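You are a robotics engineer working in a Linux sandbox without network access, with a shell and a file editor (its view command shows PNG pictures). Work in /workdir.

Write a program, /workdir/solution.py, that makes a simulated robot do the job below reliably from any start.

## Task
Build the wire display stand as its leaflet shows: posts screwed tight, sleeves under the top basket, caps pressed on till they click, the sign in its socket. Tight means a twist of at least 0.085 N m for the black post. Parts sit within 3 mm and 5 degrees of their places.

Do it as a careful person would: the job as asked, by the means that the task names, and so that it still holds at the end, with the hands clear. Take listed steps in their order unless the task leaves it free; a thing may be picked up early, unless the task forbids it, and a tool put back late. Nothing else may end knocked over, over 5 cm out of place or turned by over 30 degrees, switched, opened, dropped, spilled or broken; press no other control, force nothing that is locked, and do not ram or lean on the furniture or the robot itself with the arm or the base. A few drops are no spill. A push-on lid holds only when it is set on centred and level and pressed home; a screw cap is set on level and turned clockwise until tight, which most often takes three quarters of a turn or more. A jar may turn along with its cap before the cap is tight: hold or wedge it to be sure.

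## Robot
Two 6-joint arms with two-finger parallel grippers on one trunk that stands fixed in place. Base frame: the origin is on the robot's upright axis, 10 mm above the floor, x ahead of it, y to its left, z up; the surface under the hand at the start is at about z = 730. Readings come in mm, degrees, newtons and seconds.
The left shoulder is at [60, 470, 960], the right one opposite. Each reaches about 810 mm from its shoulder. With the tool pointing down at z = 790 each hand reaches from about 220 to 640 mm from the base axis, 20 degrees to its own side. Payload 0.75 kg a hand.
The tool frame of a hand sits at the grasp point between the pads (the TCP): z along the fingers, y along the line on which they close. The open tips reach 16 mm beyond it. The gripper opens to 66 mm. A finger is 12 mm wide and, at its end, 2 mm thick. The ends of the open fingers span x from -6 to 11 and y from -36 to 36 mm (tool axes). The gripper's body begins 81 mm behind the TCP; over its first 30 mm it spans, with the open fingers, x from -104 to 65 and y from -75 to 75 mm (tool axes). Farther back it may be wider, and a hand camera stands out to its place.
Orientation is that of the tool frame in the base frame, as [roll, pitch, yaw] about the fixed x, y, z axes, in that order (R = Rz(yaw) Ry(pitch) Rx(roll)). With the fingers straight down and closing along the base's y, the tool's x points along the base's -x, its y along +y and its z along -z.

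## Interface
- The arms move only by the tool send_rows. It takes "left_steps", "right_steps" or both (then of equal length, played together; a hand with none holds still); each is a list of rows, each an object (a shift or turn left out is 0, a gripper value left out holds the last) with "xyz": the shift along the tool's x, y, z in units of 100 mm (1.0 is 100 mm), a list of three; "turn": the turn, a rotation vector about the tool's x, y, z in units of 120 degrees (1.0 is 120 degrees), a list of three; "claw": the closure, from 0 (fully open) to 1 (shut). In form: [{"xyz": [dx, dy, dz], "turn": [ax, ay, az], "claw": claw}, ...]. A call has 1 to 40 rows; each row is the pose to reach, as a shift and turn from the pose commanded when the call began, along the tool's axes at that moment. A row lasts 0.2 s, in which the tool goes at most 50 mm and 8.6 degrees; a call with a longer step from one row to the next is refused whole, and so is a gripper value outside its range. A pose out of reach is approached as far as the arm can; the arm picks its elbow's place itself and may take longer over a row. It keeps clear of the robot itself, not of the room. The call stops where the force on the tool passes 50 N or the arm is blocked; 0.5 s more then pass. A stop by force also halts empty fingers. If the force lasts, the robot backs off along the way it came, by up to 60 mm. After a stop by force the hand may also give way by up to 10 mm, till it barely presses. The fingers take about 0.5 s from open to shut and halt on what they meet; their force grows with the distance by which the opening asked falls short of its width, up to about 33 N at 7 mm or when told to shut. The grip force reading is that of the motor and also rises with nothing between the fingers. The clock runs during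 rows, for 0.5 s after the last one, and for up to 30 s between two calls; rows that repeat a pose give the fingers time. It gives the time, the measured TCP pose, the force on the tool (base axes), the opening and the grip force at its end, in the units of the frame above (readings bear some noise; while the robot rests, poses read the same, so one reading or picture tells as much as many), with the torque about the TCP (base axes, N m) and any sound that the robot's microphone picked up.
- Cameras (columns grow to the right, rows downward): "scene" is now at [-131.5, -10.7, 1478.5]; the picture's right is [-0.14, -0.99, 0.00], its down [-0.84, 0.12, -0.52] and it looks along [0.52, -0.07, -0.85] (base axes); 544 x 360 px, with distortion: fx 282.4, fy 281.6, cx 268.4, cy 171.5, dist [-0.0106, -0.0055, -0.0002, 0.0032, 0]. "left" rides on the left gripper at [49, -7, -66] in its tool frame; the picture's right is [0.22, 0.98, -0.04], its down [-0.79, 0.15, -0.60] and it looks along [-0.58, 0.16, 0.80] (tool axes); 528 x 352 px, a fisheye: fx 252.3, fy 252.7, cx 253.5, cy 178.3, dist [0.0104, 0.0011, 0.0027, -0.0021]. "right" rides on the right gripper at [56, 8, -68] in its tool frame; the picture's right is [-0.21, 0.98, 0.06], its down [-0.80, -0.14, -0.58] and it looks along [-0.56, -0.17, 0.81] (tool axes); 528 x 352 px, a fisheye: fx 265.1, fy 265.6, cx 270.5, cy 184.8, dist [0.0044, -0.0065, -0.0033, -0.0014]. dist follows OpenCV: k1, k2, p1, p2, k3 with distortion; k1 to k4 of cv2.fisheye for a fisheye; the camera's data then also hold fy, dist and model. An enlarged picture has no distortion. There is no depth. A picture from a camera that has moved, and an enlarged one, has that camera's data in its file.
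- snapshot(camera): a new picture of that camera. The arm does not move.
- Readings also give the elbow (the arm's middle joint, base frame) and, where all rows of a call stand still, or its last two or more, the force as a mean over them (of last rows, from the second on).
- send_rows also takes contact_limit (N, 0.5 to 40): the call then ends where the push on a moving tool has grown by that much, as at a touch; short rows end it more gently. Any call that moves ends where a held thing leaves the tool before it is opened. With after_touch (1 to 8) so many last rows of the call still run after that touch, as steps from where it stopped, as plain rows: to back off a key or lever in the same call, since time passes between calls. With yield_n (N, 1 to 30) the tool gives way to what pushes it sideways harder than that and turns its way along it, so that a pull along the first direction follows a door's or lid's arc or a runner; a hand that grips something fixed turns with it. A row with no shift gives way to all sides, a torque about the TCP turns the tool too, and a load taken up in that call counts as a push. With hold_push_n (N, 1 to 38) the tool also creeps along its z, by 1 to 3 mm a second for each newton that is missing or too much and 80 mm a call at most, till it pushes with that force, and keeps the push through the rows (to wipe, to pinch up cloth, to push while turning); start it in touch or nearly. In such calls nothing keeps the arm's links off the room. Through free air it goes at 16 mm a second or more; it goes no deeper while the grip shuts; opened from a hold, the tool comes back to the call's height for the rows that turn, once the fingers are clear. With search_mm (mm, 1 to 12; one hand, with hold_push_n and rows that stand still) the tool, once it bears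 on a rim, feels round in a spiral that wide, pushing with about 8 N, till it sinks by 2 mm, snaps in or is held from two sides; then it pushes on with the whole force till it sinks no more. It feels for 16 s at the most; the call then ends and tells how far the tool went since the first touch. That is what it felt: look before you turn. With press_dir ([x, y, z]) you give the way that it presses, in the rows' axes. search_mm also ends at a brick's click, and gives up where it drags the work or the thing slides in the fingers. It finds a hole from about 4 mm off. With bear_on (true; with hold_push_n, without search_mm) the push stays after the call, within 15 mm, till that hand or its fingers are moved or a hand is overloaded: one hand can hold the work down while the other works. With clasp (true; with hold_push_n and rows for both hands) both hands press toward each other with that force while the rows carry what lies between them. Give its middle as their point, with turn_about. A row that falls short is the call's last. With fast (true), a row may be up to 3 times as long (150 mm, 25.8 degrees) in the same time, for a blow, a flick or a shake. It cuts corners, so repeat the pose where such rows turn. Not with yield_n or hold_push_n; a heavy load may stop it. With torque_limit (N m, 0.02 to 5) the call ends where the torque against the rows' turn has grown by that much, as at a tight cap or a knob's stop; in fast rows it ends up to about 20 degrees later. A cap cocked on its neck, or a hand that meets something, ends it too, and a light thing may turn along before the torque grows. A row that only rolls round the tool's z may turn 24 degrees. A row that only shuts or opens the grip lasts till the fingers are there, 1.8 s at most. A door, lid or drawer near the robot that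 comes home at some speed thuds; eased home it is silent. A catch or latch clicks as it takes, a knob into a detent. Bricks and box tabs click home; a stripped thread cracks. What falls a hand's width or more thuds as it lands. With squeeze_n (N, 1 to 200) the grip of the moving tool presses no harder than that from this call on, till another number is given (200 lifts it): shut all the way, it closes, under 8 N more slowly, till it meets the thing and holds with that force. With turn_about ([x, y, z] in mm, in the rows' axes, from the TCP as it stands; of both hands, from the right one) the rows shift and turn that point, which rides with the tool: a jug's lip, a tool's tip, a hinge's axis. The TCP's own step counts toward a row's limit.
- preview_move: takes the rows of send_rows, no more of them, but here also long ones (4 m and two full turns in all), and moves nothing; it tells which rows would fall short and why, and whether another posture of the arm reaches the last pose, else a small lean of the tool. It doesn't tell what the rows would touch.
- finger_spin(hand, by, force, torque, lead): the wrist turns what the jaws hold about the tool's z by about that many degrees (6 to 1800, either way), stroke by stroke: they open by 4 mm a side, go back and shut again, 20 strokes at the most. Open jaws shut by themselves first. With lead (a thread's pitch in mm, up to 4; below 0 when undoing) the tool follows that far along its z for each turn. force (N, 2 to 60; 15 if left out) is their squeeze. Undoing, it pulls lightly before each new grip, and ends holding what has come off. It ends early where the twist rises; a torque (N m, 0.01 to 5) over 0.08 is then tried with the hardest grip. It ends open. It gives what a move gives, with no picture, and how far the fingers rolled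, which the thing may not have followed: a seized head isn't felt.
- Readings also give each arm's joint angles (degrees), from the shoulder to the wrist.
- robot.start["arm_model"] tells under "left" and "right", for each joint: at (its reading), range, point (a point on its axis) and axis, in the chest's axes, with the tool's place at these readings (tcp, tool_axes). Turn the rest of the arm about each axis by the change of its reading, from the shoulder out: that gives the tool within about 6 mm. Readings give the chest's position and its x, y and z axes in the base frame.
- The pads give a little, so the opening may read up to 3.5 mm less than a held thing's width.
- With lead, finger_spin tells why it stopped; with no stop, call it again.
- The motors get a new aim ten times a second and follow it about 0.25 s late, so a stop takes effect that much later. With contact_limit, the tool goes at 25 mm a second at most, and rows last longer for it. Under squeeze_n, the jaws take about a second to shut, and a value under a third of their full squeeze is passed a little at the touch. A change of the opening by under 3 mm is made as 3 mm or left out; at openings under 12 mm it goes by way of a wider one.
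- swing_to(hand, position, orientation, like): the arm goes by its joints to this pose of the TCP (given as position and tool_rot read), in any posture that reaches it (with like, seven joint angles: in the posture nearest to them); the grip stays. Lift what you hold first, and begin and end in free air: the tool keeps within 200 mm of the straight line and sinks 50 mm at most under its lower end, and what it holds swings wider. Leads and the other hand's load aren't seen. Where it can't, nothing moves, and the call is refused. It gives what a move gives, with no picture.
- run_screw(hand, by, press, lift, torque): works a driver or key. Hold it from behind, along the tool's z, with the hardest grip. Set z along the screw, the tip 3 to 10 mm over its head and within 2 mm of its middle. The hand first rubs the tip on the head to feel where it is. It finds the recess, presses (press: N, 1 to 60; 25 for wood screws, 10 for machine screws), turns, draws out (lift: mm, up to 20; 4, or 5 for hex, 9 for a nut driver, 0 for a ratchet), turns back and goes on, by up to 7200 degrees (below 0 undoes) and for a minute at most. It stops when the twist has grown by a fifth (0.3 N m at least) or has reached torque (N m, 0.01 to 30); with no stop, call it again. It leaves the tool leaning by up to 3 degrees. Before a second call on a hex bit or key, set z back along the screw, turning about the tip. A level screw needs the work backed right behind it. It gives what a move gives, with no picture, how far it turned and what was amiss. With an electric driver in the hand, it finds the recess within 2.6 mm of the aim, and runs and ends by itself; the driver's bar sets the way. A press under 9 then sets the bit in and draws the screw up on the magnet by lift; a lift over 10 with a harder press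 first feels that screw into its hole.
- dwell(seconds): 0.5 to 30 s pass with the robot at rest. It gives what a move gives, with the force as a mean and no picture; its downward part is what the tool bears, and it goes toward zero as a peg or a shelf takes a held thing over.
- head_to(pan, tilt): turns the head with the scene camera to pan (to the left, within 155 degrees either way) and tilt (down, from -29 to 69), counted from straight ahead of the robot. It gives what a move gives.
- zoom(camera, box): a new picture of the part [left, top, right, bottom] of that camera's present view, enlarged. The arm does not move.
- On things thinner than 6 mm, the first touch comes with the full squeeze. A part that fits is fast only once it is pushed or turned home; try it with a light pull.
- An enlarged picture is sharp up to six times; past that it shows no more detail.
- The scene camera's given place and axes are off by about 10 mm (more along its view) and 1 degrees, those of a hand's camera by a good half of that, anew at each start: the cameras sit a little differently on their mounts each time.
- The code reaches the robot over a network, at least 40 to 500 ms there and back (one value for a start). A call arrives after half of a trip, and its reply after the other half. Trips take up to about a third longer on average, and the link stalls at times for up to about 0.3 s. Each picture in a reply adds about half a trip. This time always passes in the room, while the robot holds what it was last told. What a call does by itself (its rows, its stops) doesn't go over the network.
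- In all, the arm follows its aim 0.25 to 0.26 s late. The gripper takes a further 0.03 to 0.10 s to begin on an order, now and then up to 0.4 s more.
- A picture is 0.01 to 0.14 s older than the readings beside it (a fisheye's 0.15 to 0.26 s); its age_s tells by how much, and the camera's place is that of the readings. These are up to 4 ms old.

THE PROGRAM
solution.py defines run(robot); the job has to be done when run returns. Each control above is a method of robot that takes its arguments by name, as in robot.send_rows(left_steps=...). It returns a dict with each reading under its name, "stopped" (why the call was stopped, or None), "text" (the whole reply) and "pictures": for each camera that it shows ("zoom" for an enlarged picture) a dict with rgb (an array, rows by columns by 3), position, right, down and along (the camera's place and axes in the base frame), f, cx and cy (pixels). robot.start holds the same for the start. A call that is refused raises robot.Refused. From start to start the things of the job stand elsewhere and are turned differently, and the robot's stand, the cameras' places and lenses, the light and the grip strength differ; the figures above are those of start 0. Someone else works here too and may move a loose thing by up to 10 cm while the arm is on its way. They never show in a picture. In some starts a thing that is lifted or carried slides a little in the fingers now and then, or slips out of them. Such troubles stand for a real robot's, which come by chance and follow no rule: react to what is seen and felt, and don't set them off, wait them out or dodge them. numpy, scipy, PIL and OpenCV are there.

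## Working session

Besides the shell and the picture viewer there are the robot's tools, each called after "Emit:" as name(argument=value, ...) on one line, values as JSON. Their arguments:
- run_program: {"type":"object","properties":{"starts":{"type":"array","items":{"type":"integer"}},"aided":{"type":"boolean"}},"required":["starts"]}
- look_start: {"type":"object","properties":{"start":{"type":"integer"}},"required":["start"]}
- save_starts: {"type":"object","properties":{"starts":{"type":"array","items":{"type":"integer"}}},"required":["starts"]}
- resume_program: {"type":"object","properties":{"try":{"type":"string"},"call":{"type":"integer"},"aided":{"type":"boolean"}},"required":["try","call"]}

Start 0 reads:
t: 0.0
left_position: [381.6, 223.7, 1019.3]
left_tool_rot: [179.5, -0.8, 179.9]
left_wrist_force: [0.0, 0.0, -0.2]
left_ft_torque: [0.0, 0.02, 0.01]
left_width: 66.0
left_grip_force: 0.0
left_joint angles: [37.4, 9.7, 0.0, 85.3, 0.2, 85.9, 37.2]
left_elbow: [146.8, 403.9, 1246.0]
right_position: [325.1, -136.7, 1024.1]
right_tool_rot: [-179.3, -0.5, -179.8]
right_wrist_force: [-0.2, -0.8, 0.1]
right_ft_torque: [0.01, -0.07, -0.01]
right_width: 66.0
right_grip_force: 0.0
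right_joint angles: [51.5, 13.8, 0.0, 78.7, 0.0, 88.4, 51.2]
right_elbow: [141.1, -368.9, 1236.9]
chest position: [-0.2, 0.1, 960.0]
chest axes: [[1.0, -0.0001, 0.0], [0.0001, 1.0, 0.0], [0.0, 0.0, 1.0]]
head pan, tilt: [-8.1, 58.5]
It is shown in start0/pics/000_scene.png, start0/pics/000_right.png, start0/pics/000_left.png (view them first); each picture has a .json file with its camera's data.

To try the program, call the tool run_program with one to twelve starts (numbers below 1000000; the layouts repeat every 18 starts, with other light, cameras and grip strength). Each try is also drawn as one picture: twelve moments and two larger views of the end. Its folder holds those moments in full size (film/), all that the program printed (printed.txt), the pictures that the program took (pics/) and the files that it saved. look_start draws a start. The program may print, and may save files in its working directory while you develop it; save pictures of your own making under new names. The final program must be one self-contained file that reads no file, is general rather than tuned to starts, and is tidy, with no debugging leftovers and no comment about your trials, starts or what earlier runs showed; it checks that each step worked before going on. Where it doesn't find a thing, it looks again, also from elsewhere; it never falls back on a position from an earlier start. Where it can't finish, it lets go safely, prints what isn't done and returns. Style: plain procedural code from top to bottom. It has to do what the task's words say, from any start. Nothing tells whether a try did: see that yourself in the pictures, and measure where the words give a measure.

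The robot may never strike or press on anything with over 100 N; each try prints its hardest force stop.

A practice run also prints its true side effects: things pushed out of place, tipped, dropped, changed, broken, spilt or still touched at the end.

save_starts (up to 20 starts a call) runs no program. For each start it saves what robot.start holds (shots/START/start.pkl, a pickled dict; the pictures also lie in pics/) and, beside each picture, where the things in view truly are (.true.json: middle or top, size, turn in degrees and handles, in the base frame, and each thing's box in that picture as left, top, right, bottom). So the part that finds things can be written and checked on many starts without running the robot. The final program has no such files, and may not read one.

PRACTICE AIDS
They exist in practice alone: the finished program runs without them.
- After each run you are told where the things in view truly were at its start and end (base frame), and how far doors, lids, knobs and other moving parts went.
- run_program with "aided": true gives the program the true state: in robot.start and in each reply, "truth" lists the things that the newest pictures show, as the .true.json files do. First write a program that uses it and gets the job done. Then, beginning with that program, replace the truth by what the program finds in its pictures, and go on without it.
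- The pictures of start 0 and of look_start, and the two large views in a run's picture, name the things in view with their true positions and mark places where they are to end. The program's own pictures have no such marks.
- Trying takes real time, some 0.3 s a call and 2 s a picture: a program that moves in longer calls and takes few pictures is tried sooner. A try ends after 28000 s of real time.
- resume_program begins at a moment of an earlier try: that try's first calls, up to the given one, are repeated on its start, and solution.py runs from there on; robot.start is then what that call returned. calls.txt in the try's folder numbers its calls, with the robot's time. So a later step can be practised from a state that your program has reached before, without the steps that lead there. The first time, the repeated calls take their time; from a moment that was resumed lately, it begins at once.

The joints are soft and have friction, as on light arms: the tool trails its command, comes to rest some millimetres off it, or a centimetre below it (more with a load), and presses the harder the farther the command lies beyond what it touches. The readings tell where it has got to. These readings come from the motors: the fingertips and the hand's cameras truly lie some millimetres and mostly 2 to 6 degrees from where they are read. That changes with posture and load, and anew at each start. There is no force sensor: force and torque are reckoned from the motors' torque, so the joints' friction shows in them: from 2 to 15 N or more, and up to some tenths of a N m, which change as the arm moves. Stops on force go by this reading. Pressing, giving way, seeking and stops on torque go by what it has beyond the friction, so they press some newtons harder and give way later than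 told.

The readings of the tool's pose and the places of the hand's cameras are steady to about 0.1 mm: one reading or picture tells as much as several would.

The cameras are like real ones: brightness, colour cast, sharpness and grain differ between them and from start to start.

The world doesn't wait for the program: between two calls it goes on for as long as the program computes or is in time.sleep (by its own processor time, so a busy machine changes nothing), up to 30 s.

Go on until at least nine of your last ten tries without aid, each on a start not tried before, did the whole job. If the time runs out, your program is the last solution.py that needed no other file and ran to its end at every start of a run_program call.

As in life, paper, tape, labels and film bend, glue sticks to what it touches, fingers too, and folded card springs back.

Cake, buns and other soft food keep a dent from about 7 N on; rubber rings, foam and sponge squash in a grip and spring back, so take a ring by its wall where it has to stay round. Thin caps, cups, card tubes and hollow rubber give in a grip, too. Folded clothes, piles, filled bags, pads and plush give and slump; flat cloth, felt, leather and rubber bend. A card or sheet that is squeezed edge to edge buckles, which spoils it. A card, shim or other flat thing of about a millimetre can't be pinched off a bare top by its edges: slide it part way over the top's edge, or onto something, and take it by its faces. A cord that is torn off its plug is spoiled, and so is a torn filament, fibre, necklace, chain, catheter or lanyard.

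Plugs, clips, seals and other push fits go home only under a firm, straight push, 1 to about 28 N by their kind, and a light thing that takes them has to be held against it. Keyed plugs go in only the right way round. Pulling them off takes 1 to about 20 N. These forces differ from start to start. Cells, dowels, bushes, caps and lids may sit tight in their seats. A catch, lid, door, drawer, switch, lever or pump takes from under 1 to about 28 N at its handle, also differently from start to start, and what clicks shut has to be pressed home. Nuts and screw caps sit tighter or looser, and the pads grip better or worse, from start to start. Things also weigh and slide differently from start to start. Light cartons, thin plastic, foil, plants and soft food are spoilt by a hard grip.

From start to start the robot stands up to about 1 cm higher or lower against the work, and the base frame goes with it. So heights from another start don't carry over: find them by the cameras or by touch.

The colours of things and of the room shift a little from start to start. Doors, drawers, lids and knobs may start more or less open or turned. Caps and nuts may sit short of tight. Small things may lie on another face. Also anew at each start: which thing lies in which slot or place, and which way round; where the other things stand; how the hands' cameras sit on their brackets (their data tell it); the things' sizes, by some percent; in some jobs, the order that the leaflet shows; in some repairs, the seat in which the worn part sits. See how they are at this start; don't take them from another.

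```bash
cd /workdir && ls -laR . | head -60 && cat start0/pics/*.json && nproc && free -g && python3 -V
```

```text
.:
total 16
drwxr-xr-x  4 agent agent 4096 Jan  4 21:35 .
drwxr-xr-x 22 root  root  4096 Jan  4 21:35 ..
drwxr-xr-x  2 agent agent 4096 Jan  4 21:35 pics
drwxr-xr-x  3 agent agent 4096 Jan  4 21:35 start0

./pics:
total 8
drwxr-xr-x 2 agent agent 4096 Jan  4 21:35 .
drwxr-xr-x 4 agent agent 4096 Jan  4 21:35 ..

./start0:
total 12
drwxr-xr-x 3 agent agent 4096 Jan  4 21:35 .
drwxr-xr-x 4 agent agent 4096 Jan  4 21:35 ..
drwxr-xr-x 2 agent agent 4096 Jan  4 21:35 pics

./start0/pics:
total 908
drwxr-xr-x 2 agent agent   4096 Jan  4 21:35 .
drwxr-xr-x 3 agent agent   4096 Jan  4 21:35 ..
-rw-r--r-- 1 agent agent    271 Jan  1  1970 000_left.json
-rw-r--r-- 1 agent agent 321570 Jan  1  1970 000_left.png
-rw-r--r-- 1 agent agent    277 Jan  1  1970 000_right.json
-rw-r--r-- 1 agent agent 302237 Jan  1  1970 000_right.png
-rw-r--r-- 1 agent agent    276 Jan  1  1970 000_scene.json
-rw-r--r-- 1 agent agent 278915 Jan  1  1970 000_scene.png
{"position": [333.1, 216.8, 1087.0], "right": [-0.2141, 0.9756, 0.0491], "down": [0.7944, 0.1447, 0.5899], "along": [0.5684, 0.1652, -0.806], "f": 252.3, "cx": 253.5, "cy": 178.3, "fy": 252.7, "dist": [0.0104, 0.0011, 0.0027, -0.0021], "model": "fisheye", "age_s": 0.195}{"position": [269.9, -127.9, 1091.1], "right": [0.2068, 0.9758, -0.0706], "down": [0.8103, -0.1304, 0.5714], "along": [0.5483, -0.1754, -0.8177], "f": 265.1, "cx": 270.5, "cy": 184.8, "fy": 265.6, "dist": [0.0044, -0.0065, -0.0033, -0.0014], "model": "fisheye", "age_s": 0.209}{"position": [-131.5, -10.7, 1478.5], "right": [-0.1409, -0.99, 0.0], "down": [-0.8439, 0.1201, -0.5229], "along": [0.5176, -0.0737, -0.8524], "f": 282.4, "cx": 268.4, "cy": 171.5, "fy": 281.6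, "dist": [-0.0106, -0.0055, -0.0002, 0.0032, 0], "model": "radial", "age_s": 0.028}2
               total        used        free      shared  buff/cache   available
Mem:               3           0           3           0           0           3
Swap:              0           0           0
Python 3.13.15
```

View /workdir/start0/pics/000_scene.png

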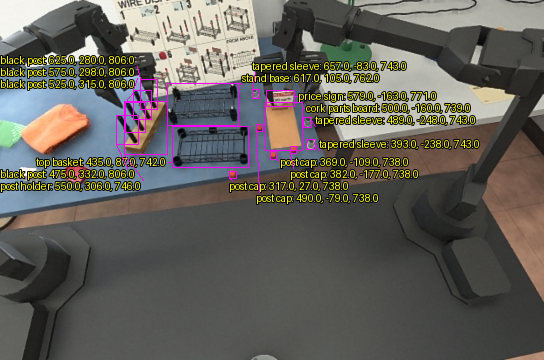

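View /workdir/start0/pics/000_right.png

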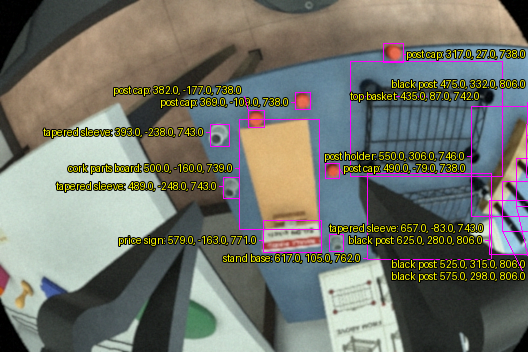

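View /workdir/start0/pics/000_left.png

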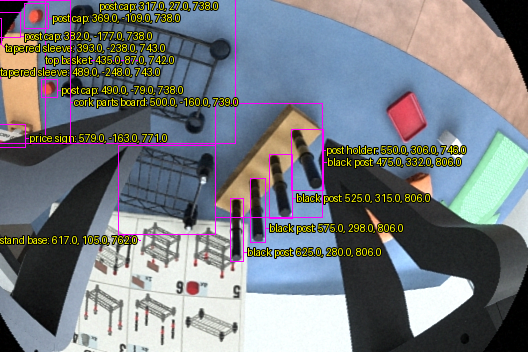

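Emit:
save_starts(starts=[0,1,2,3,4,5,6,7,8,9,10,11,12,13,14,15,16,17])

```text
shots/0: start.pkl, pics/000_scene.true.json, pics/000_right.true.json, pics/000_left.true.json
shots/1: start.pkl, pics/000_scene.true.json, pics/000_right.true.json, pics/000_left.true.json
shots/2: start.pkl, pics/000_scene.true.json, pics/000_right.true.json, pics/000_left.true.json
shots/3: start.pkl, pics/000_scene.true.json, pics/000_right.true.json, pics/000_left.true.json
shots/4: start.pkl, pics/000_scene.true.json, pics/000_right.true.json, pics/000_left.true.json
shots/5: start.pkl, pics/000_scene.true.json, pics/000_right.true.json, pics/000_left.true.json
shots/6: start.pkl, pics/000_scene.true.json, pics/000_right.true.json, pics/000_left.true.json
shots/7: start.pkl, pics/000_scene.true.json, pics/000_right.true.json, pics/000_left.true.json
shots/8: start.pkl, pics/000_scene.true.json, pics/000_right.true.json, pics/000_left.true.json
shots/9: start.pkl, pics/000_scene.true.json, pics/000_right.true.json, pics/000_left.true.json
shots/10: start.pkl, pics/000_scene.true.json, pics/000_right.true.json, pics/000_left.true.json
shots/11: start.pkl, pics/000_scene.true.json, pics/000_right.true.json, pics/000_left.true.json
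shots/12: start.pkl, pics/000_scene.true.json, pics/000_right.true.json, pics/000_left.true.json
shots/13: start.pkl, pics/000_scene.true.json, pics/000_right.true.json, pics/000_left.true.json
shots/14: start.pkl, pics/000_scene.true.json, pics/000_right.true.json, pics/000_left.true.json
shots/15: start.pkl, pics/000_scene.true.json, pics/000_right.true.json, pics/000_left.true.json
shots/16: start.pkl, pics/000_scene.true.json, pics/000_right.true.json, pics/000_left.true.json
shots/17: start.pkl, pics/000_scene.true.json, pics/000_right.true.json, pics/000_left.true.json
```

```bash
cd /workdir && cat > solution.py <<'EOF'
import numpy as np, pickle
from PIL import Image
def run(robot):
    print(robot.start.keys())
    print(robot.start['text'])
    print(robot.start.get('truth'))
    print(robot.start['arm_model'])
    r = robot.head_to(pan=5, tilt=35)
    print(r['text'])
    print(r.keys())
    r = robot.snapshot(camera='scene')
    print(r['text'])
    for box in ([180,60,400,206],[200,130,350,230],[200,180,350,280]):
        r = robot.zoom(camera='scene', box=box)
        print(r['text'])
        print({k:(v if k!='rgb' else v.shape) for k,v in r['pictures']['zoom'].items()})
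EOF
```

```text
(no output)
```

Emit:
run_program(starts=[0], aided=true)

```text
start 0: the program ran to its end; ended at 4 s after 5 calls; force stops 0; side effects: none; picture: runs/002_start0/film.png
truly, at the start (base frame, mm): stand base middle [617.0, 105.0, 762.0], turned -95.0 degrees; top basket middle [435.0, 87.0, 742.0], turned -96.0 degrees; price sign middle [579.0, -163.0, 771.0], turned -92.0 degrees; tapered sleeve middle [393.0, -238.0, 743.0], turned 59.0 degrees; tapered sleeve middle [489.0, -248.0, 743.0], turned 120.0 degrees; tapered sleeve middle [657.0, -83.0, 743.0], turned -72.0 degrees; black post middle [475.0, 332.0, 806.0], turned 163.0 degrees; post cap middle [369.0, -109.0, 738.0], turned 70.0 degrees; black post middle [525.0, 315.0, 806.0], turned -45.0 degrees; post cap middle [382.0, -177.0, 738.0], turned 98.0 degrees; black post middle [575.0, 298.0, 806.0], turned -35.0 degrees; post cap middle [317.0, 27.0, 738.0], turned 90.0 degrees; black post middle [625.0, 280.0, 806.0], turned -4.0 degrees; post cap middle [490.0, -79.0, 738.0], turned 46.0 degrees; post holder middle [550.0, 306.0, 746.0], turned -109.0 degrees; cork parts board middle [500.0, -160.0, 739.0], turned -92.0 degrees
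truly, at the end (base frame, mm): stand base middle [617.0, 105.0, 762.0], turned -95.0 degrees; top basket middle [435.0, 87.0, 742.0], turned -96.0 degrees; price sign middle [579.0, -163.0, 771.0], turned -92.0 degrees; tapered sleeve middle [393.0, -238.0, 743.0], turned 59.0 degrees; tapered sleeve middle [489.0, -248.0, 743.0], turned 120.0 degrees; tapered sleeve middle [657.0, -83.0, 743.0], turned -72.0 degrees; tapered sleeve middle [645.0, -197.0, 743.0], turned -69.0 degrees; black post middle [475.0, 332.0, 806.0], turned 163.0 degrees; post cap middle [369.0, -109.0, 738.0], turned 70.0 degrees; black post middle [525.0, 315.0, 806.0], turned -45.0 degrees; post cap middle [382.0, -177.0, 738.0], turned 98.0 degrees; black post middle [575.0, 298.0, 806.0], turned -35.0 degrees; post cap middle [317.0, 27.0, 738.0], turned 90.0 degrees; black post middle [625.0, 280.0, 806.0], turned -4.0 degrees; post cap middle [490.0, -79.0, 738.0], turned 46.0 degrees; post holder middle [550.0, 306.0, 746.0], turned -109.0 degrees
, [60.0, -470.0, 0.0], [140.6, -368.7, 277.1], [264.9, -212.3, 268.2], [327.1, -134.1, 263.8], [326.0, -135.4, 159.0]], 'axis': [[0.0, 0.0, 1.0], [-0.7827, 0.6224, 0.0], [0.0, 0.0, 0.0], [-0.7827, 0.6224, 0.0], [0.6218, 0.7819, -0.0445], [-0.7827, 0.6224, 0.0002], [-0.0102, -0.0125, -0.9999]], 'slides': [False, False, False, False, False, False, False], 'tcp': [325.1, -136.6, 64.0], 'tool_axes': [[-0.9999, -0.004, 0.0095], [-0.0042, 0.9999, -0.0125], [-0.0095, -0.0125, -0.9999]]}}
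t: 1.5
left_position: [381.6, 223.7, 1019.3]
left_tool_rot: [179.5, -0.8, 179.9]
left_wrist_force: [-0.2, 0.7, 0.0]
left_ft_torque: [-0.06, 0.01, -0.03]
left_width: 66.0
left_grip_force: 0.0
left_joint angles: [37.4, 9.7, 0.0, 85.3, 0.2, 85.9, 37.2]
left_elbow: [146.8, 403.9, 1246.0]
right_position: [325.1, -136.6, 1024.1]
right_tool_rot: [-179.3, -0.5, -179.8]
right_wrist_force: [-0.4, -1.0, -0.6]
right_ft_torque: [0.07, -0.14, -0.01]
right_width: 66.0
right_grip_force: 0.1
right_joint angles: [51.5, 13.8, 0.0, 78.7, 0.0, 88.4, 51.2]
right_elbow: [141.1, -368.9, 1236.9]
chest position: [-0.2, 0.1, 960.0]
chest axes: [[1.0, 0.0, 0.0], [0.0, 1.0, 0.0], [0.0, 0.0, 1.0]]
head pan, tilt: [4.9, 35.1]
dict_keys(['stopped', 'text', 't', 'left_position', 'left_tool_rot', 'left_wrist_force', 'left_ft_torque', 'left_width', 'left_grip_force', 'left_joint angles', 'left_elbow', 'right_position', 'right_tool_rot', 'right_wrist_force', 'right_ft_torque', 'right_width', 'right_grip_force', 'right_joint angles', 'right_elbow', 'chest position', 'chest axes', 'head pan, tilt', 'truth', 'pictures'])
taken
2.44 times; it has an f, cx and cy of its own
{'position': array([-107. ,    8.6, 1515. ]), 'right': array([ 0.0854, -0.9963,  0.    ]), 'down': array([-0.5727, -0.0491, -0.8183]), 'along': array([ 0.8153,  0.0699, -0.5748]), 'f': 688.5, 'cx': 220.3, 'cy': 273.7, 'age_s': 0.043, 'rgb': (358, 544, 3)}
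3.57 times; it has an f, cx and cy of its own
{'position': array([-107. ,    8.6, 1515. ]), 'right': array([ 0.0854, -0.9963,  0.    ]), 'down': array([-0.5727, -0.0491, -0.8183]), 'along': array([ 0.8153,  0.0699, -0.5748]), 'f': 1007.2, 'cx': 249.1, 'cy': 148.6, 'age_s': 0.033, 'rgb': (358, 544, 3)}
3.56 times; it has an f, cx and cy of its own
{'position': array([-107. ,    8.6, 1515. ]), 'right': array([ 0.0854, -0.9963,  0.    ]), 'down': array([-0.5727, -0.0491, -0.8183]), 'along': array([ 0.8153,  0.0699, -0.5748]), 'f': 1004.6, 'cx': 249.5, 'cy': -30.3, 'age_s': 0.016, 'rgb': (358, 544, 3)}
```

```bash
cd /workdir && ls -R runs | head -50; cat runs/002_start0/printed.txt | head -c 12000; cat runs/002_start0/calls.txt; cat shots/0/pics/000_scene.true.json
```

```text
runs:
002_start0

runs/002_start0:
calls.txt
film
film.png
pics
printed.txt
solution.py

runs/002_start0/film:
00_0s.png
01_0s.png
02_0s.png
03_2s.png
04_2s.png
05_2s.png
06_2s.png
07_2s.png
08_2s.png
09_4s.png
10_4s.png
11_4s.png

runs/002_start0/pics:
000_left.json
000_left.png
000_right.json
000_right.png
000_scene.json
000_scene.png
002_scene.json
002_scene.png
003_zoom.json
003_zoom.png
004_zoom.json
004_zoom.png
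005_zoom.json
005_zoom.png
dict_keys(['stopped', 'text', 't', 'left_position', 'left_tool_rot', 'left_wrist_force', 'left_ft_torque', 'left_width', 'left_grip_force', 'left_joint angles', 'left_elbow', 'right_position', 'right_tool_rot', 'right_wrist_force', 'right_ft_torque', 'right_width', 'right_grip_force', 'right_joint angles', 'right_elbow', 'chest position', 'chest axes', 'head pan, tilt', 'truth', 'pictures', 'arm_model'])
t: 0.0
left_position: [381.6, 223.7, 1019.3]
left_tool_rot: [179.5, -0.8, 179.9]
left_wrist_force: [0.0, 0.0, -0.2]
left_ft_torque: [0.0, 0.02, 0.01]
left_width: 66.0
left_grip_force: 0.0
left_joint angles: [37.4, 9.7, 0.0, 85.3, 0.2, 85.9, 37.2]
left_elbow: [146.8, 403.9, 1246.0]
right_position: [325.1, -136.7, 1024.1]
right_tool_rot: [-179.3, -0.5, -179.8]
right_wrist_force: [-0.2, -0.8, 0.1]
right_ft_torque: [0.01, -0.07, -0.01]
right_width: 66.0
right_grip_force: 0.0
right_joint angles: [51.5, 13.8, 0.0, 78.7, 0.0, 88.4, 51.2]
right_elbow: [141.1, -368.9, 1236.9]
chest position: [-0.2, 0.1, 960.0]
chest axes: [[1.0, -0.0001, 0.0], [0.0001, 1.0, 0.0], [0.0, 0.0, 1.0]]
head pan, tilt: [-8.1, 58.5]
[{'name': 'stand base', 'centre': [617.0, 105.0, 762.0], 'size': [239.0, 142.0, 64.0], 'yaw': -95.0, 'tilt': 0, 'foot_top_z': [730.0, 795.0]}, {'name': 'top basket', 'centre': [435.0, 87.0, 742.0], 'size': [239.0, 142.0, 23.0], 'yaw': -96.0, 'tilt': 0, 'foot_top_z': [730.0, 753.0]}, {'name': 'price sign', 'centre': [579.0, -163.0, 771.0], 'size': [96.0, 4.0, 73.0], 'yaw': -92.0, 'tilt': 2, 'foot_top_z': [734.0, 807.0]}, {'name': 'tapered sleeve', 'centre': [393.0, -238.0, 743.0], 'size': [28.0, 28.0, 25.0], 'yaw': 59.0, 'tilt': 0, 'foot_top_z': [730.0, 755.0]}, {'name': 'tapered sleeve', 'centre': [489.0, -248.0, 743.0], 'size': [28.0, 28.0, 25.0],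 'yaw': 120.0, 'tilt': 0, 'foot_top_z': [730.0, 755.0]}, {'name': 'tapered sleeve', 'centre': [657.0, -83.0, 743.0], 'size': [28.0, 28.0, 25.0], 'yaw': -72.0, 'tilt': 0, 'foot_top_z': [730.0, 755.0]}, {'name': 'black post', 'centre': [475.0, 332.0, 806.0], 'size': [20.0, 20.0, 144.0], 'yaw': 163.0, 'tilt': 0, 'foot_top_z': [734.0, 878.0]}, {'name': 'post cap', 'centre': [369.0, -109.0, 738.0], 'size': [21.0, 21.0, 15.0], 'yaw': 70.0, 'tilt': 0, 'foot_top_z': [730.0, 746.0]}, {'name': 'black post', 'centre': [525.0, 315.0, 806.0], 'size': [20.0, 20.0, 144.0], 'yaw': -45.0, 'tilt': 0, 'foot_top_z': [734.0, 878.0]}, {'name': 'post cap', 'centre': [382.0, -177.0, 738.0], 'size': [21.0, 21.0, 15.0], 'yaw': 98.0, 'tilt': 0, 'foot_top_z': [730.0, 746.0]}, {'name': 'black post', 'centre': [575.0, 298.0, 806.0], 'size': [20.0, 20.0, 144.0], 'yaw': -35.0, 'tilt': 0, 'foot_top_z': [734.0, 878.0]}, {'name': 'post cap', 'centre': [317.0, 27.0, 738.0], 'size': [21.0, 21.0, 15.0], 'yaw': 90.0, 'tilt': 0, 'foot_top_z': [730.0, 746.0]}, {'name': 'black post', 'centre': [625.0, 280.0, 806.0], 'size': [20.0, 20.0, 144.0], 'yaw': -4.0, 'tilt': 0, 'foot_top_z': [734.0, 878.0]}, {'name': 'post cap', 'centre': [490.0, -79.0, 738.0], 'size': [21.0, 21.0, 15.0], 'yaw': 46.0, 'tilt': 0, 'foot_top_z': [730.0, 746.0]}, {'name': 'post holder', 'centre': [550.0, 306.0, 746.0], 'size': [58.0, 212.0, 31.0], 'yaw': -109.0, 'tilt': 0, 'foot_top_z': [730.0, 761.0]}, {'name': 'cork parts board', 'centre': [500.0, -160.0, 739.0], 'size': [101.0, 207.0, 17.0], 'yaw': -92.0, 'tilt': 0, 'foot_top_z': [730.0, 748.0]}]
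{'left': {'at': [37.37, 9.74, 0.0, 85.33, 0.16, 85.91, 37.22], 'range': [[-175.0, 175.0], [-104.0, 70.0], [0.0, 0.0], [2.0, 178.0], [-175.0, 175.0], [-105.0, 126.0], [-175.0, 175.0]], 'point': [[60.0, 470.0, -48.1], [60.0, 470.0, 0.0], [60.0, 470.0, 0.0], [147.0, 403.6, 285.6], [305.3, 282.7, 267.9], [384.5, 222.2, 259.1], [382.9, 223.0, 154.4]], 'axis': [[0.0, 0.0, -1.0], [0.6069, 0.7947, 0.0], [0.0, 0.0, 0.0], [0.6069, 0.7947, 0.0], [-0.7916, 0.6046, 0.0884], [0.6067, 0.7949, -0.0028], [0.0153, -0.0082, 0.9998]], 'slides': [False, False, False, False, False, False, False], 'tcp': [381.5, 223.8, 59.4], 'tool_axes': [[-0.9999, 0.0016, 0.0146], [0.0017, 1.0, 0.0081], [-0.0145, 0.0082, -0.9999]]}, 'right': {'at': [51.51, 13.81, 0.0, 78.74, 0.01, 88.38, 51.23], 'range': [[-175.0, 175.0], [-104.0, 70.0], [0.0, 0.0], [2.0, 178.0], [-175.0, 175.0], [-105.0, 126.0], [-175.0, 175.0]], 'point': [[60.0, -470.0, -48.0], [60.0, -470.0, 0.0], [60.0, -470.0, 0.0], [140.6, -368.7, 277.1], [264.9, -212.3, 268.2], [327.1, -134.1, 263.8], [326.0, -135.4, 159.0]], 'axis': [[0.0, 0.0, 1.0], [-0.7827, 0.6224, 0.0], [0.0, 0.0, 0.0], [-0.7827, 0.6224, 0.0], [0.6218, 0.7819, -0.0445], [-0.7827, 0.6224, 0.0002], [-0.0102, -0.0125, -0.9999]], 'slides': [False, False, False, False, False, False, False], 'tcp': [325.1, -136.6, 64.0], 'tool_axes': [[-0.9999, -0.004, 0.0095], [-0.0042, 0.9999, -0.0125], [-0.0095, -0.0125, -0.9999]]}}
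t: 1.5
left_position: [381.6, 223.7, 1019.3]
left_tool_rot: [179.5, -0.8, 179.9]
left_wrist_force: [-0.2, 0.7, 0.0]
left_ft_torque: [-0.06, 0.01, -0.03]
left_width: 66.0
left_grip_force: 0.0
left_joint angles: [37.4, 9.7, 0.0, 85.3, 0.2, 85.9, 37.2]
left_elbow: [146.8, 403.9, 1246.0]
right_position: [325.1, -136.6, 1024.1]
right_tool_rot: [-179.3, -0.5, -179.8]
right_wrist_force: [-0.4, -1.0, -0.6]
right_ft_torque: [0.07, -0.14, -0.01]
right_width: 66.0
right_grip_force: 0.1
right_joint angles: [51.5, 13.8, 0.0, 78.7, 0.0, 88.4, 51.2]
right_elbow: [141.1, -368.9, 1236.9]
chest position: [-0.2, 0.1, 960.0]
chest axes: [[1.0, 0.0, 0.0], [0.0, 1.0, 0.0], [0.0, 0.0, 1.0]]
head pan, tilt: [4.9, 35.1]
dict_keys(['stopped', 'text', 't', 'left_position', 'left_tool_rot', 'left_wrist_force', 'left_ft_torque', 'left_width', 'left_grip_force', 'left_joint angles', 'left_elbow', 'right_position', 'right_tool_rot', 'right_wrist_force', 'right_ft_torque', 'right_width', 'right_grip_force', 'right_joint angles', 'right_elbow', 'chest position', 'chest axes', 'head pan, tilt', 'truth', 'pictures'])
taken
2.44 times; it has an f, cx and cy of its own
{'position': array([-107. ,    8.6, 1515. ]), 'right': array([ 0.0854, -0.9963,  0.    ]), 'down': array([-0.5727, -0.0491, -0.8183]), 'along': array([ 0.8153,  0.0699, -0.5748]), 'f': 688.5, 'cx': 220.3, 'cy': 273.7, 'age_s': 0.043, 'rgb': (358, 544, 3)}
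3.57 times; it has an f, cx and cy of its own
{'position': array([-107. ,    8.6, 1515. ]), 'right': array([ 0.0854, -0.9963,  0.    ]), 'down': array([-0.5727, -0.0491, -0.8183]), 'along': array([ 0.8153,  0.0699, -0.5748]), 'f': 1007.2, 'cx': 249.1, 'cy': 148.6, 'age_s': 0.033, 'rgb': (358, 544, 3)}
3.56 times; it has an f, cx and cy of its own
{'position': array([-107. ,    8.6, 1515. ]), 'right': array([ 0.0854, -0.9963,  0.    ]), 'down': array([-0.5727, -0.0491, -0.8183]), 'along': array([ 0.8153,  0.0699, -0.5748]), 'f': 1004.6, 'cx': 249.5, 'cy': -30.3, 'age_s': 0.016, 'rgb': (358, 544, 3)}
1 1.5 s head_to
2 1.9 s snapshot
3 2.4 s zoom
4 2.8 s zoom
5 3.3 s zoom
{"time_s": 0.0, "things": [{"name": "stand base", "centre": [617.0, 105.0, 762.0], "size": [239.0, 142.0, 64.0], "yaw": -95.0, "tilt": 0, "foot_top_z": [730.0, 795.0], "box": [167, 83, 238, 125]}, {"name": "top basket", "centre": [435.0, 87.0, 742.0], "size": [239.0, 142.0, 23.0], "yaw": -96.0, "tilt": 0, "foot_top_z": [730.0, 753.0], "box": [172, 126, 248, 167]}, {"name": "price sign", "centre": [579.0, -163.0, 771.0], "size": [96.0, 4.0, 73.0], "yaw": -92.0, "tilt": 2, "foot_top_z": [734.0, 807.0], "box": [266, 90, 294, 106]}, {"name": "tapered sleeve", "centre": [393.0, -238.0, 743.0], "size": [28.0, 28.0, 25.0], "yaw": 59.0, "tilt": 0, "foot_top_z": [730.0, 755.0], "box": [306, 139, 315, 149]}, {"name": "tapered sleeve", "centre": [489.0, -248.0, 743.0], "size": [28.0, 28.0, 25.0], "yaw": 120.0, "tilt": 0, "foot_top_z": [730.0, 755.0], "box": [303, 117, 311, 127]}, {"name": "tapered sleeve", "centre": [657.0, -83.0, 743.0], "size": [28.0, 28.0, 25.0], "yaw": -72.0, "tilt": 0, "foot_top_z": [730.0, 755.0], "box": [252, 89, 259, 98]}, {"name": "black post", "centre": [475.0, 332.0, 806.0], "size": [20.0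, 20.0, 144.0], "yaw": 163.0, "tilt": 0, "foot_top_z": [734.0, 878.0], "box": [116, 115, 138, 144]}, {"name": "post cap", "centre": [369.0, -109.0, 738.0], "size": [21.0, 21.0, 15.0], "yaw": 70.0, "tilt": 0, "foot_top_z": [730.0, 746.0], "box": [270, 151, 276, 159]}, {"name": "black post", "centre": [525.0, 315.0, 806.0], "size": [20.0, 20.0, 144.0], "yaw": -45.0, "tilt": 0, "foot_top_z": [734.0, 878.0], "box": [125, 102, 145, 132]}, {"name": "post cap", "centre": [382.0, -177.0, 738.0], "size": [21.0, 21.0, 15.0], "yaw": 98.0, "tilt": 0, "foot_top_z": [730.0, 746.0], "box": [290, 146, 296, 153]}, {"name": "black post", "centre": [575.0, 298.0, 806.0], "size": [20.0, 20.0, 144.0], "yaw": -35.0, "tilt": 0, "foot_top_z": [734.0, 878.0], "box": [133, 90, 151, 119]}, {"name": "post cap", "centre": [317.0, 27.0, 738.0], "size": [21.0, 21.0, 15.0], "yaw": 90.0, "tilt": 0, "foot_top_z": [730.0, 746.0], "box": [229, 171, 236, 178]}, {"name": "black post", "centre": [625.0, 280.0, 806.0], "size": [20.0, 20.0, 144.0], "yaw": -4.0, "tilt": 0, "foot_top_z": [734.0, 878.0], "box": [140, 79, 157, 109]}, {"name": "post cap", "centre": [490.0, -79.0, 738.0], "size": [21.0, 21.0, 15.0], "yaw": 46.0, "tilt": 0, "foot_top_z": [730.0, 746.0], "box": [256, 124, 262, 131]}, {"name": "post holder", "centre": [550.0, 306.0, 746.0], "size": [58.0, 212.0, 31.0], "yaw": -109.0, "tilt": 0, "foot_top_z": [730.0, 761.0], "box": [124, 101, 167, 154]}, {"name": "cork parts board", "centre": [500.0, -160.0, 739.0], "size": [101.0, 207.0, 17.0], "yaw": -92.0, "tilt": 0, "foot_top_z": [730.0, 748.0], "box": [265, 102, 302, 150]}]}
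```

View /workdir/runs/002_start0/film.png

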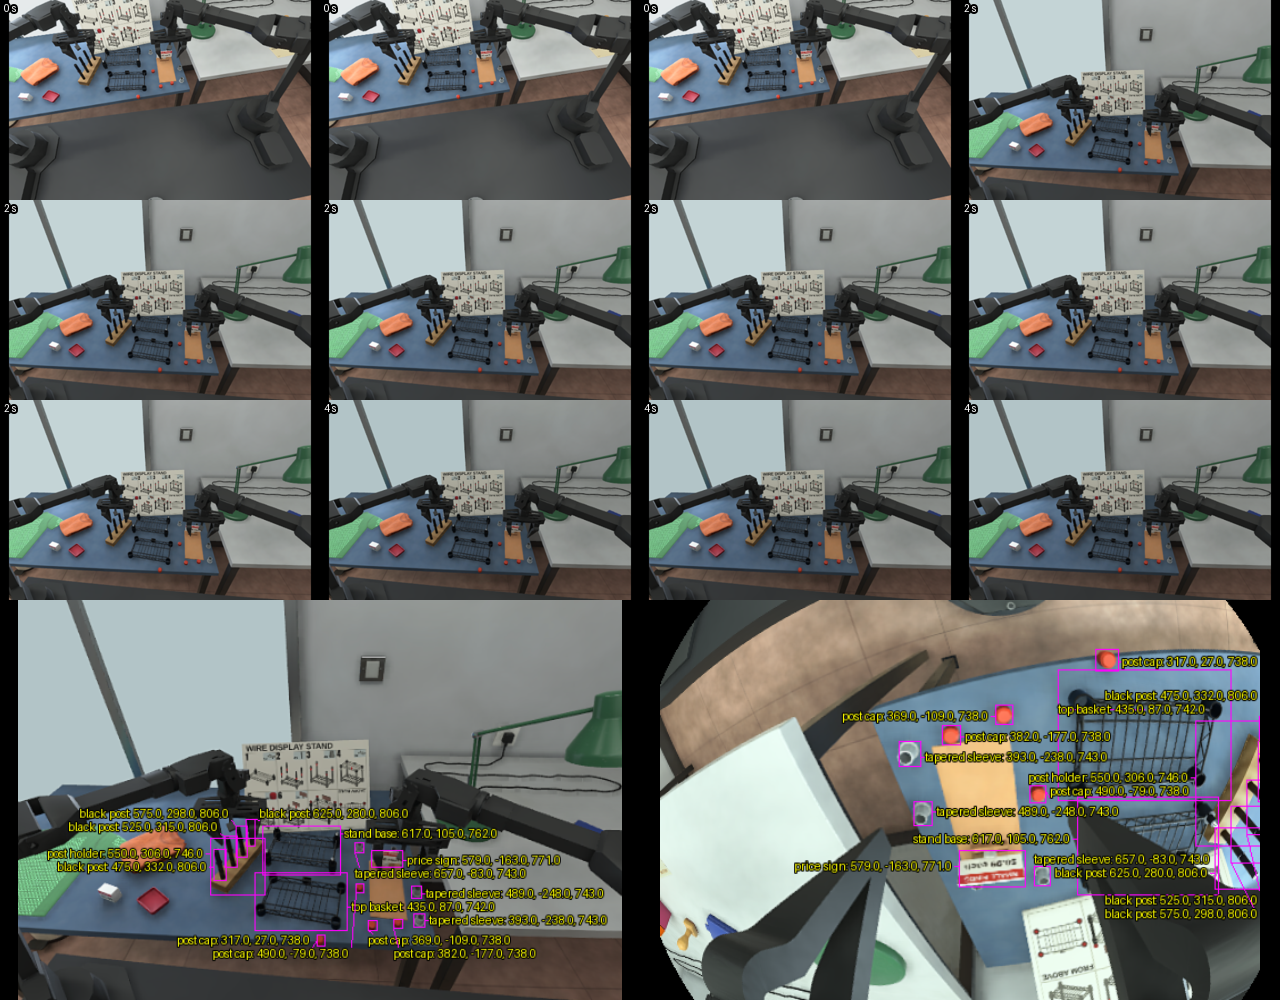

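View /workdir/runs/002_start0/pics/004_zoom.png

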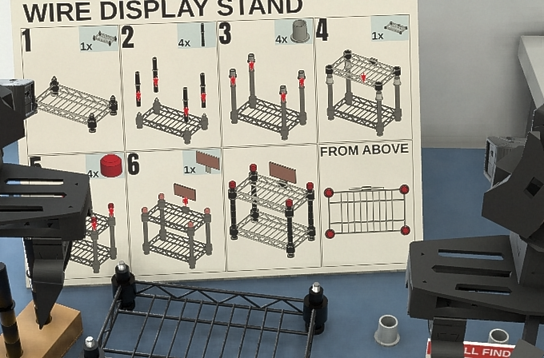

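View /workdir/runs/002_start0/pics/005_zoom.png

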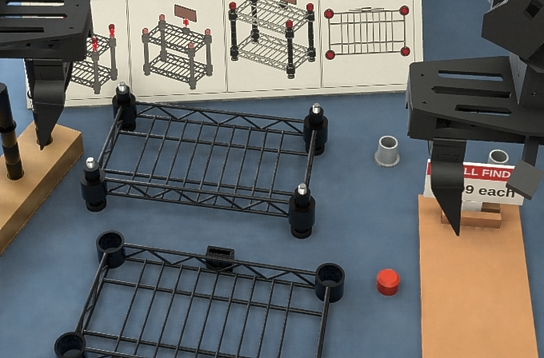

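```bash
cd /workdir && mkdir -p tmp && python3 -c "
from PIL import Image
ims=[Image.open(f'shots/{i}/pics/000_scene.png') for i in range(18)]
print([im.size for im in ims])
for k in range(2):
    W=Image.new('RGB',(544*3,360*3))
    for j in range(9):
        W.paste(ims[k*9+j].resize((544,360)),((j%3)*544,(j//3)*360))
    W.save(f'tmp/sheet{k}.png')
"
python3 - <<'EOF'
import json,pickle
for i in range(18):
    seen={}
    for c in ['scene','left','right']:
        for t in json.load(open(f'/workdir/shots/{i}/pics/000_{c}.true.json'))['things']:
            seen[(t['name'],tuple(t['centre']))]=t
    s=pickle.load(open(f'/workdir/shots/{i}/start.pkl','rb'))
    print('---',i,s['left_position'],s['right_position'],s['head pan, tilt'], s['arm_model']['left']['point'][1], s['chest position'], {k:v['rgb'].shape for k,v in s['pictures'].items()})
    g={}
    for (n,c),t in sorted(seen.items()):
        g.setdefault(n,[]).append(t)
    for n,l in g.items():
        print('  ',n,l[0]['size'],l[0]['foot_top_z'],[(int(t['centre'][0]),int(t['centre'][1]),int(t['yaw']),t['tilt']) for t in l])
EOF
```

```text
[(544, 360), (544, 360), (544, 360), (544, 360), (544, 360), (544, 360), (544, 360), (544, 360), (544, 360), (544, 360), (544, 360), (544, 360), (544, 360), (544, 360), (544, 360), (544, 360), (544, 360), (544, 360)]
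--- 0 [381.6, 223.7, 1019.3] [325.1, -136.7, 1024.1] [-8.1, 58.5] [60.0, 470.0, 0.0] [-0.2, 0.1, 960.0] {'scene': (360, 544, 3), 'right': (352, 528, 3), 'left': (352, 528, 3)}
   black post [20.0, 20.0, 144.0] [734.0, 878.0] [(475, 332, 163, 0), (525, 315, -45, 0), (575, 298, -35, 0), (625, 280, -4, 0)]
   cork parts board [101.0, 207.0, 17.0] [730.0, 748.0] [(500, -160, -92, 0)]
   post cap [21.0, 21.0, 15.0] [730.0, 746.0] [(317, 27, 90, 0), (369, -109, 70, 0), (382, -177, 98, 0), (490, -79, 46, 0)]
   post holder [58.0, 212.0, 31.0] [730.0, 761.0] [(550, 306, -109, 0)]
   price sign [96.0, 4.0, 73.0] [734.0, 807.0] [(579, -163, -92, 2)]
   stand base [239.0, 142.0, 64.0] [730.0, 795.0] [(617, 105, -95, 0)]
   tapered sleeve [28.0, 28.0, 25.0] [730.0, 755.0] [(393, -238, 59, 0), (489, -248, 120, 0), (657, -83, -72, 0)]
   top basket [239.0, 142.0, 23.0] [730.0, 753.0] [(435, 87, -96, 0)]Traceback (most recent call last):
  File "<stdin>", line 8, in <module>
KeyError: 'head pan, tilt'
```

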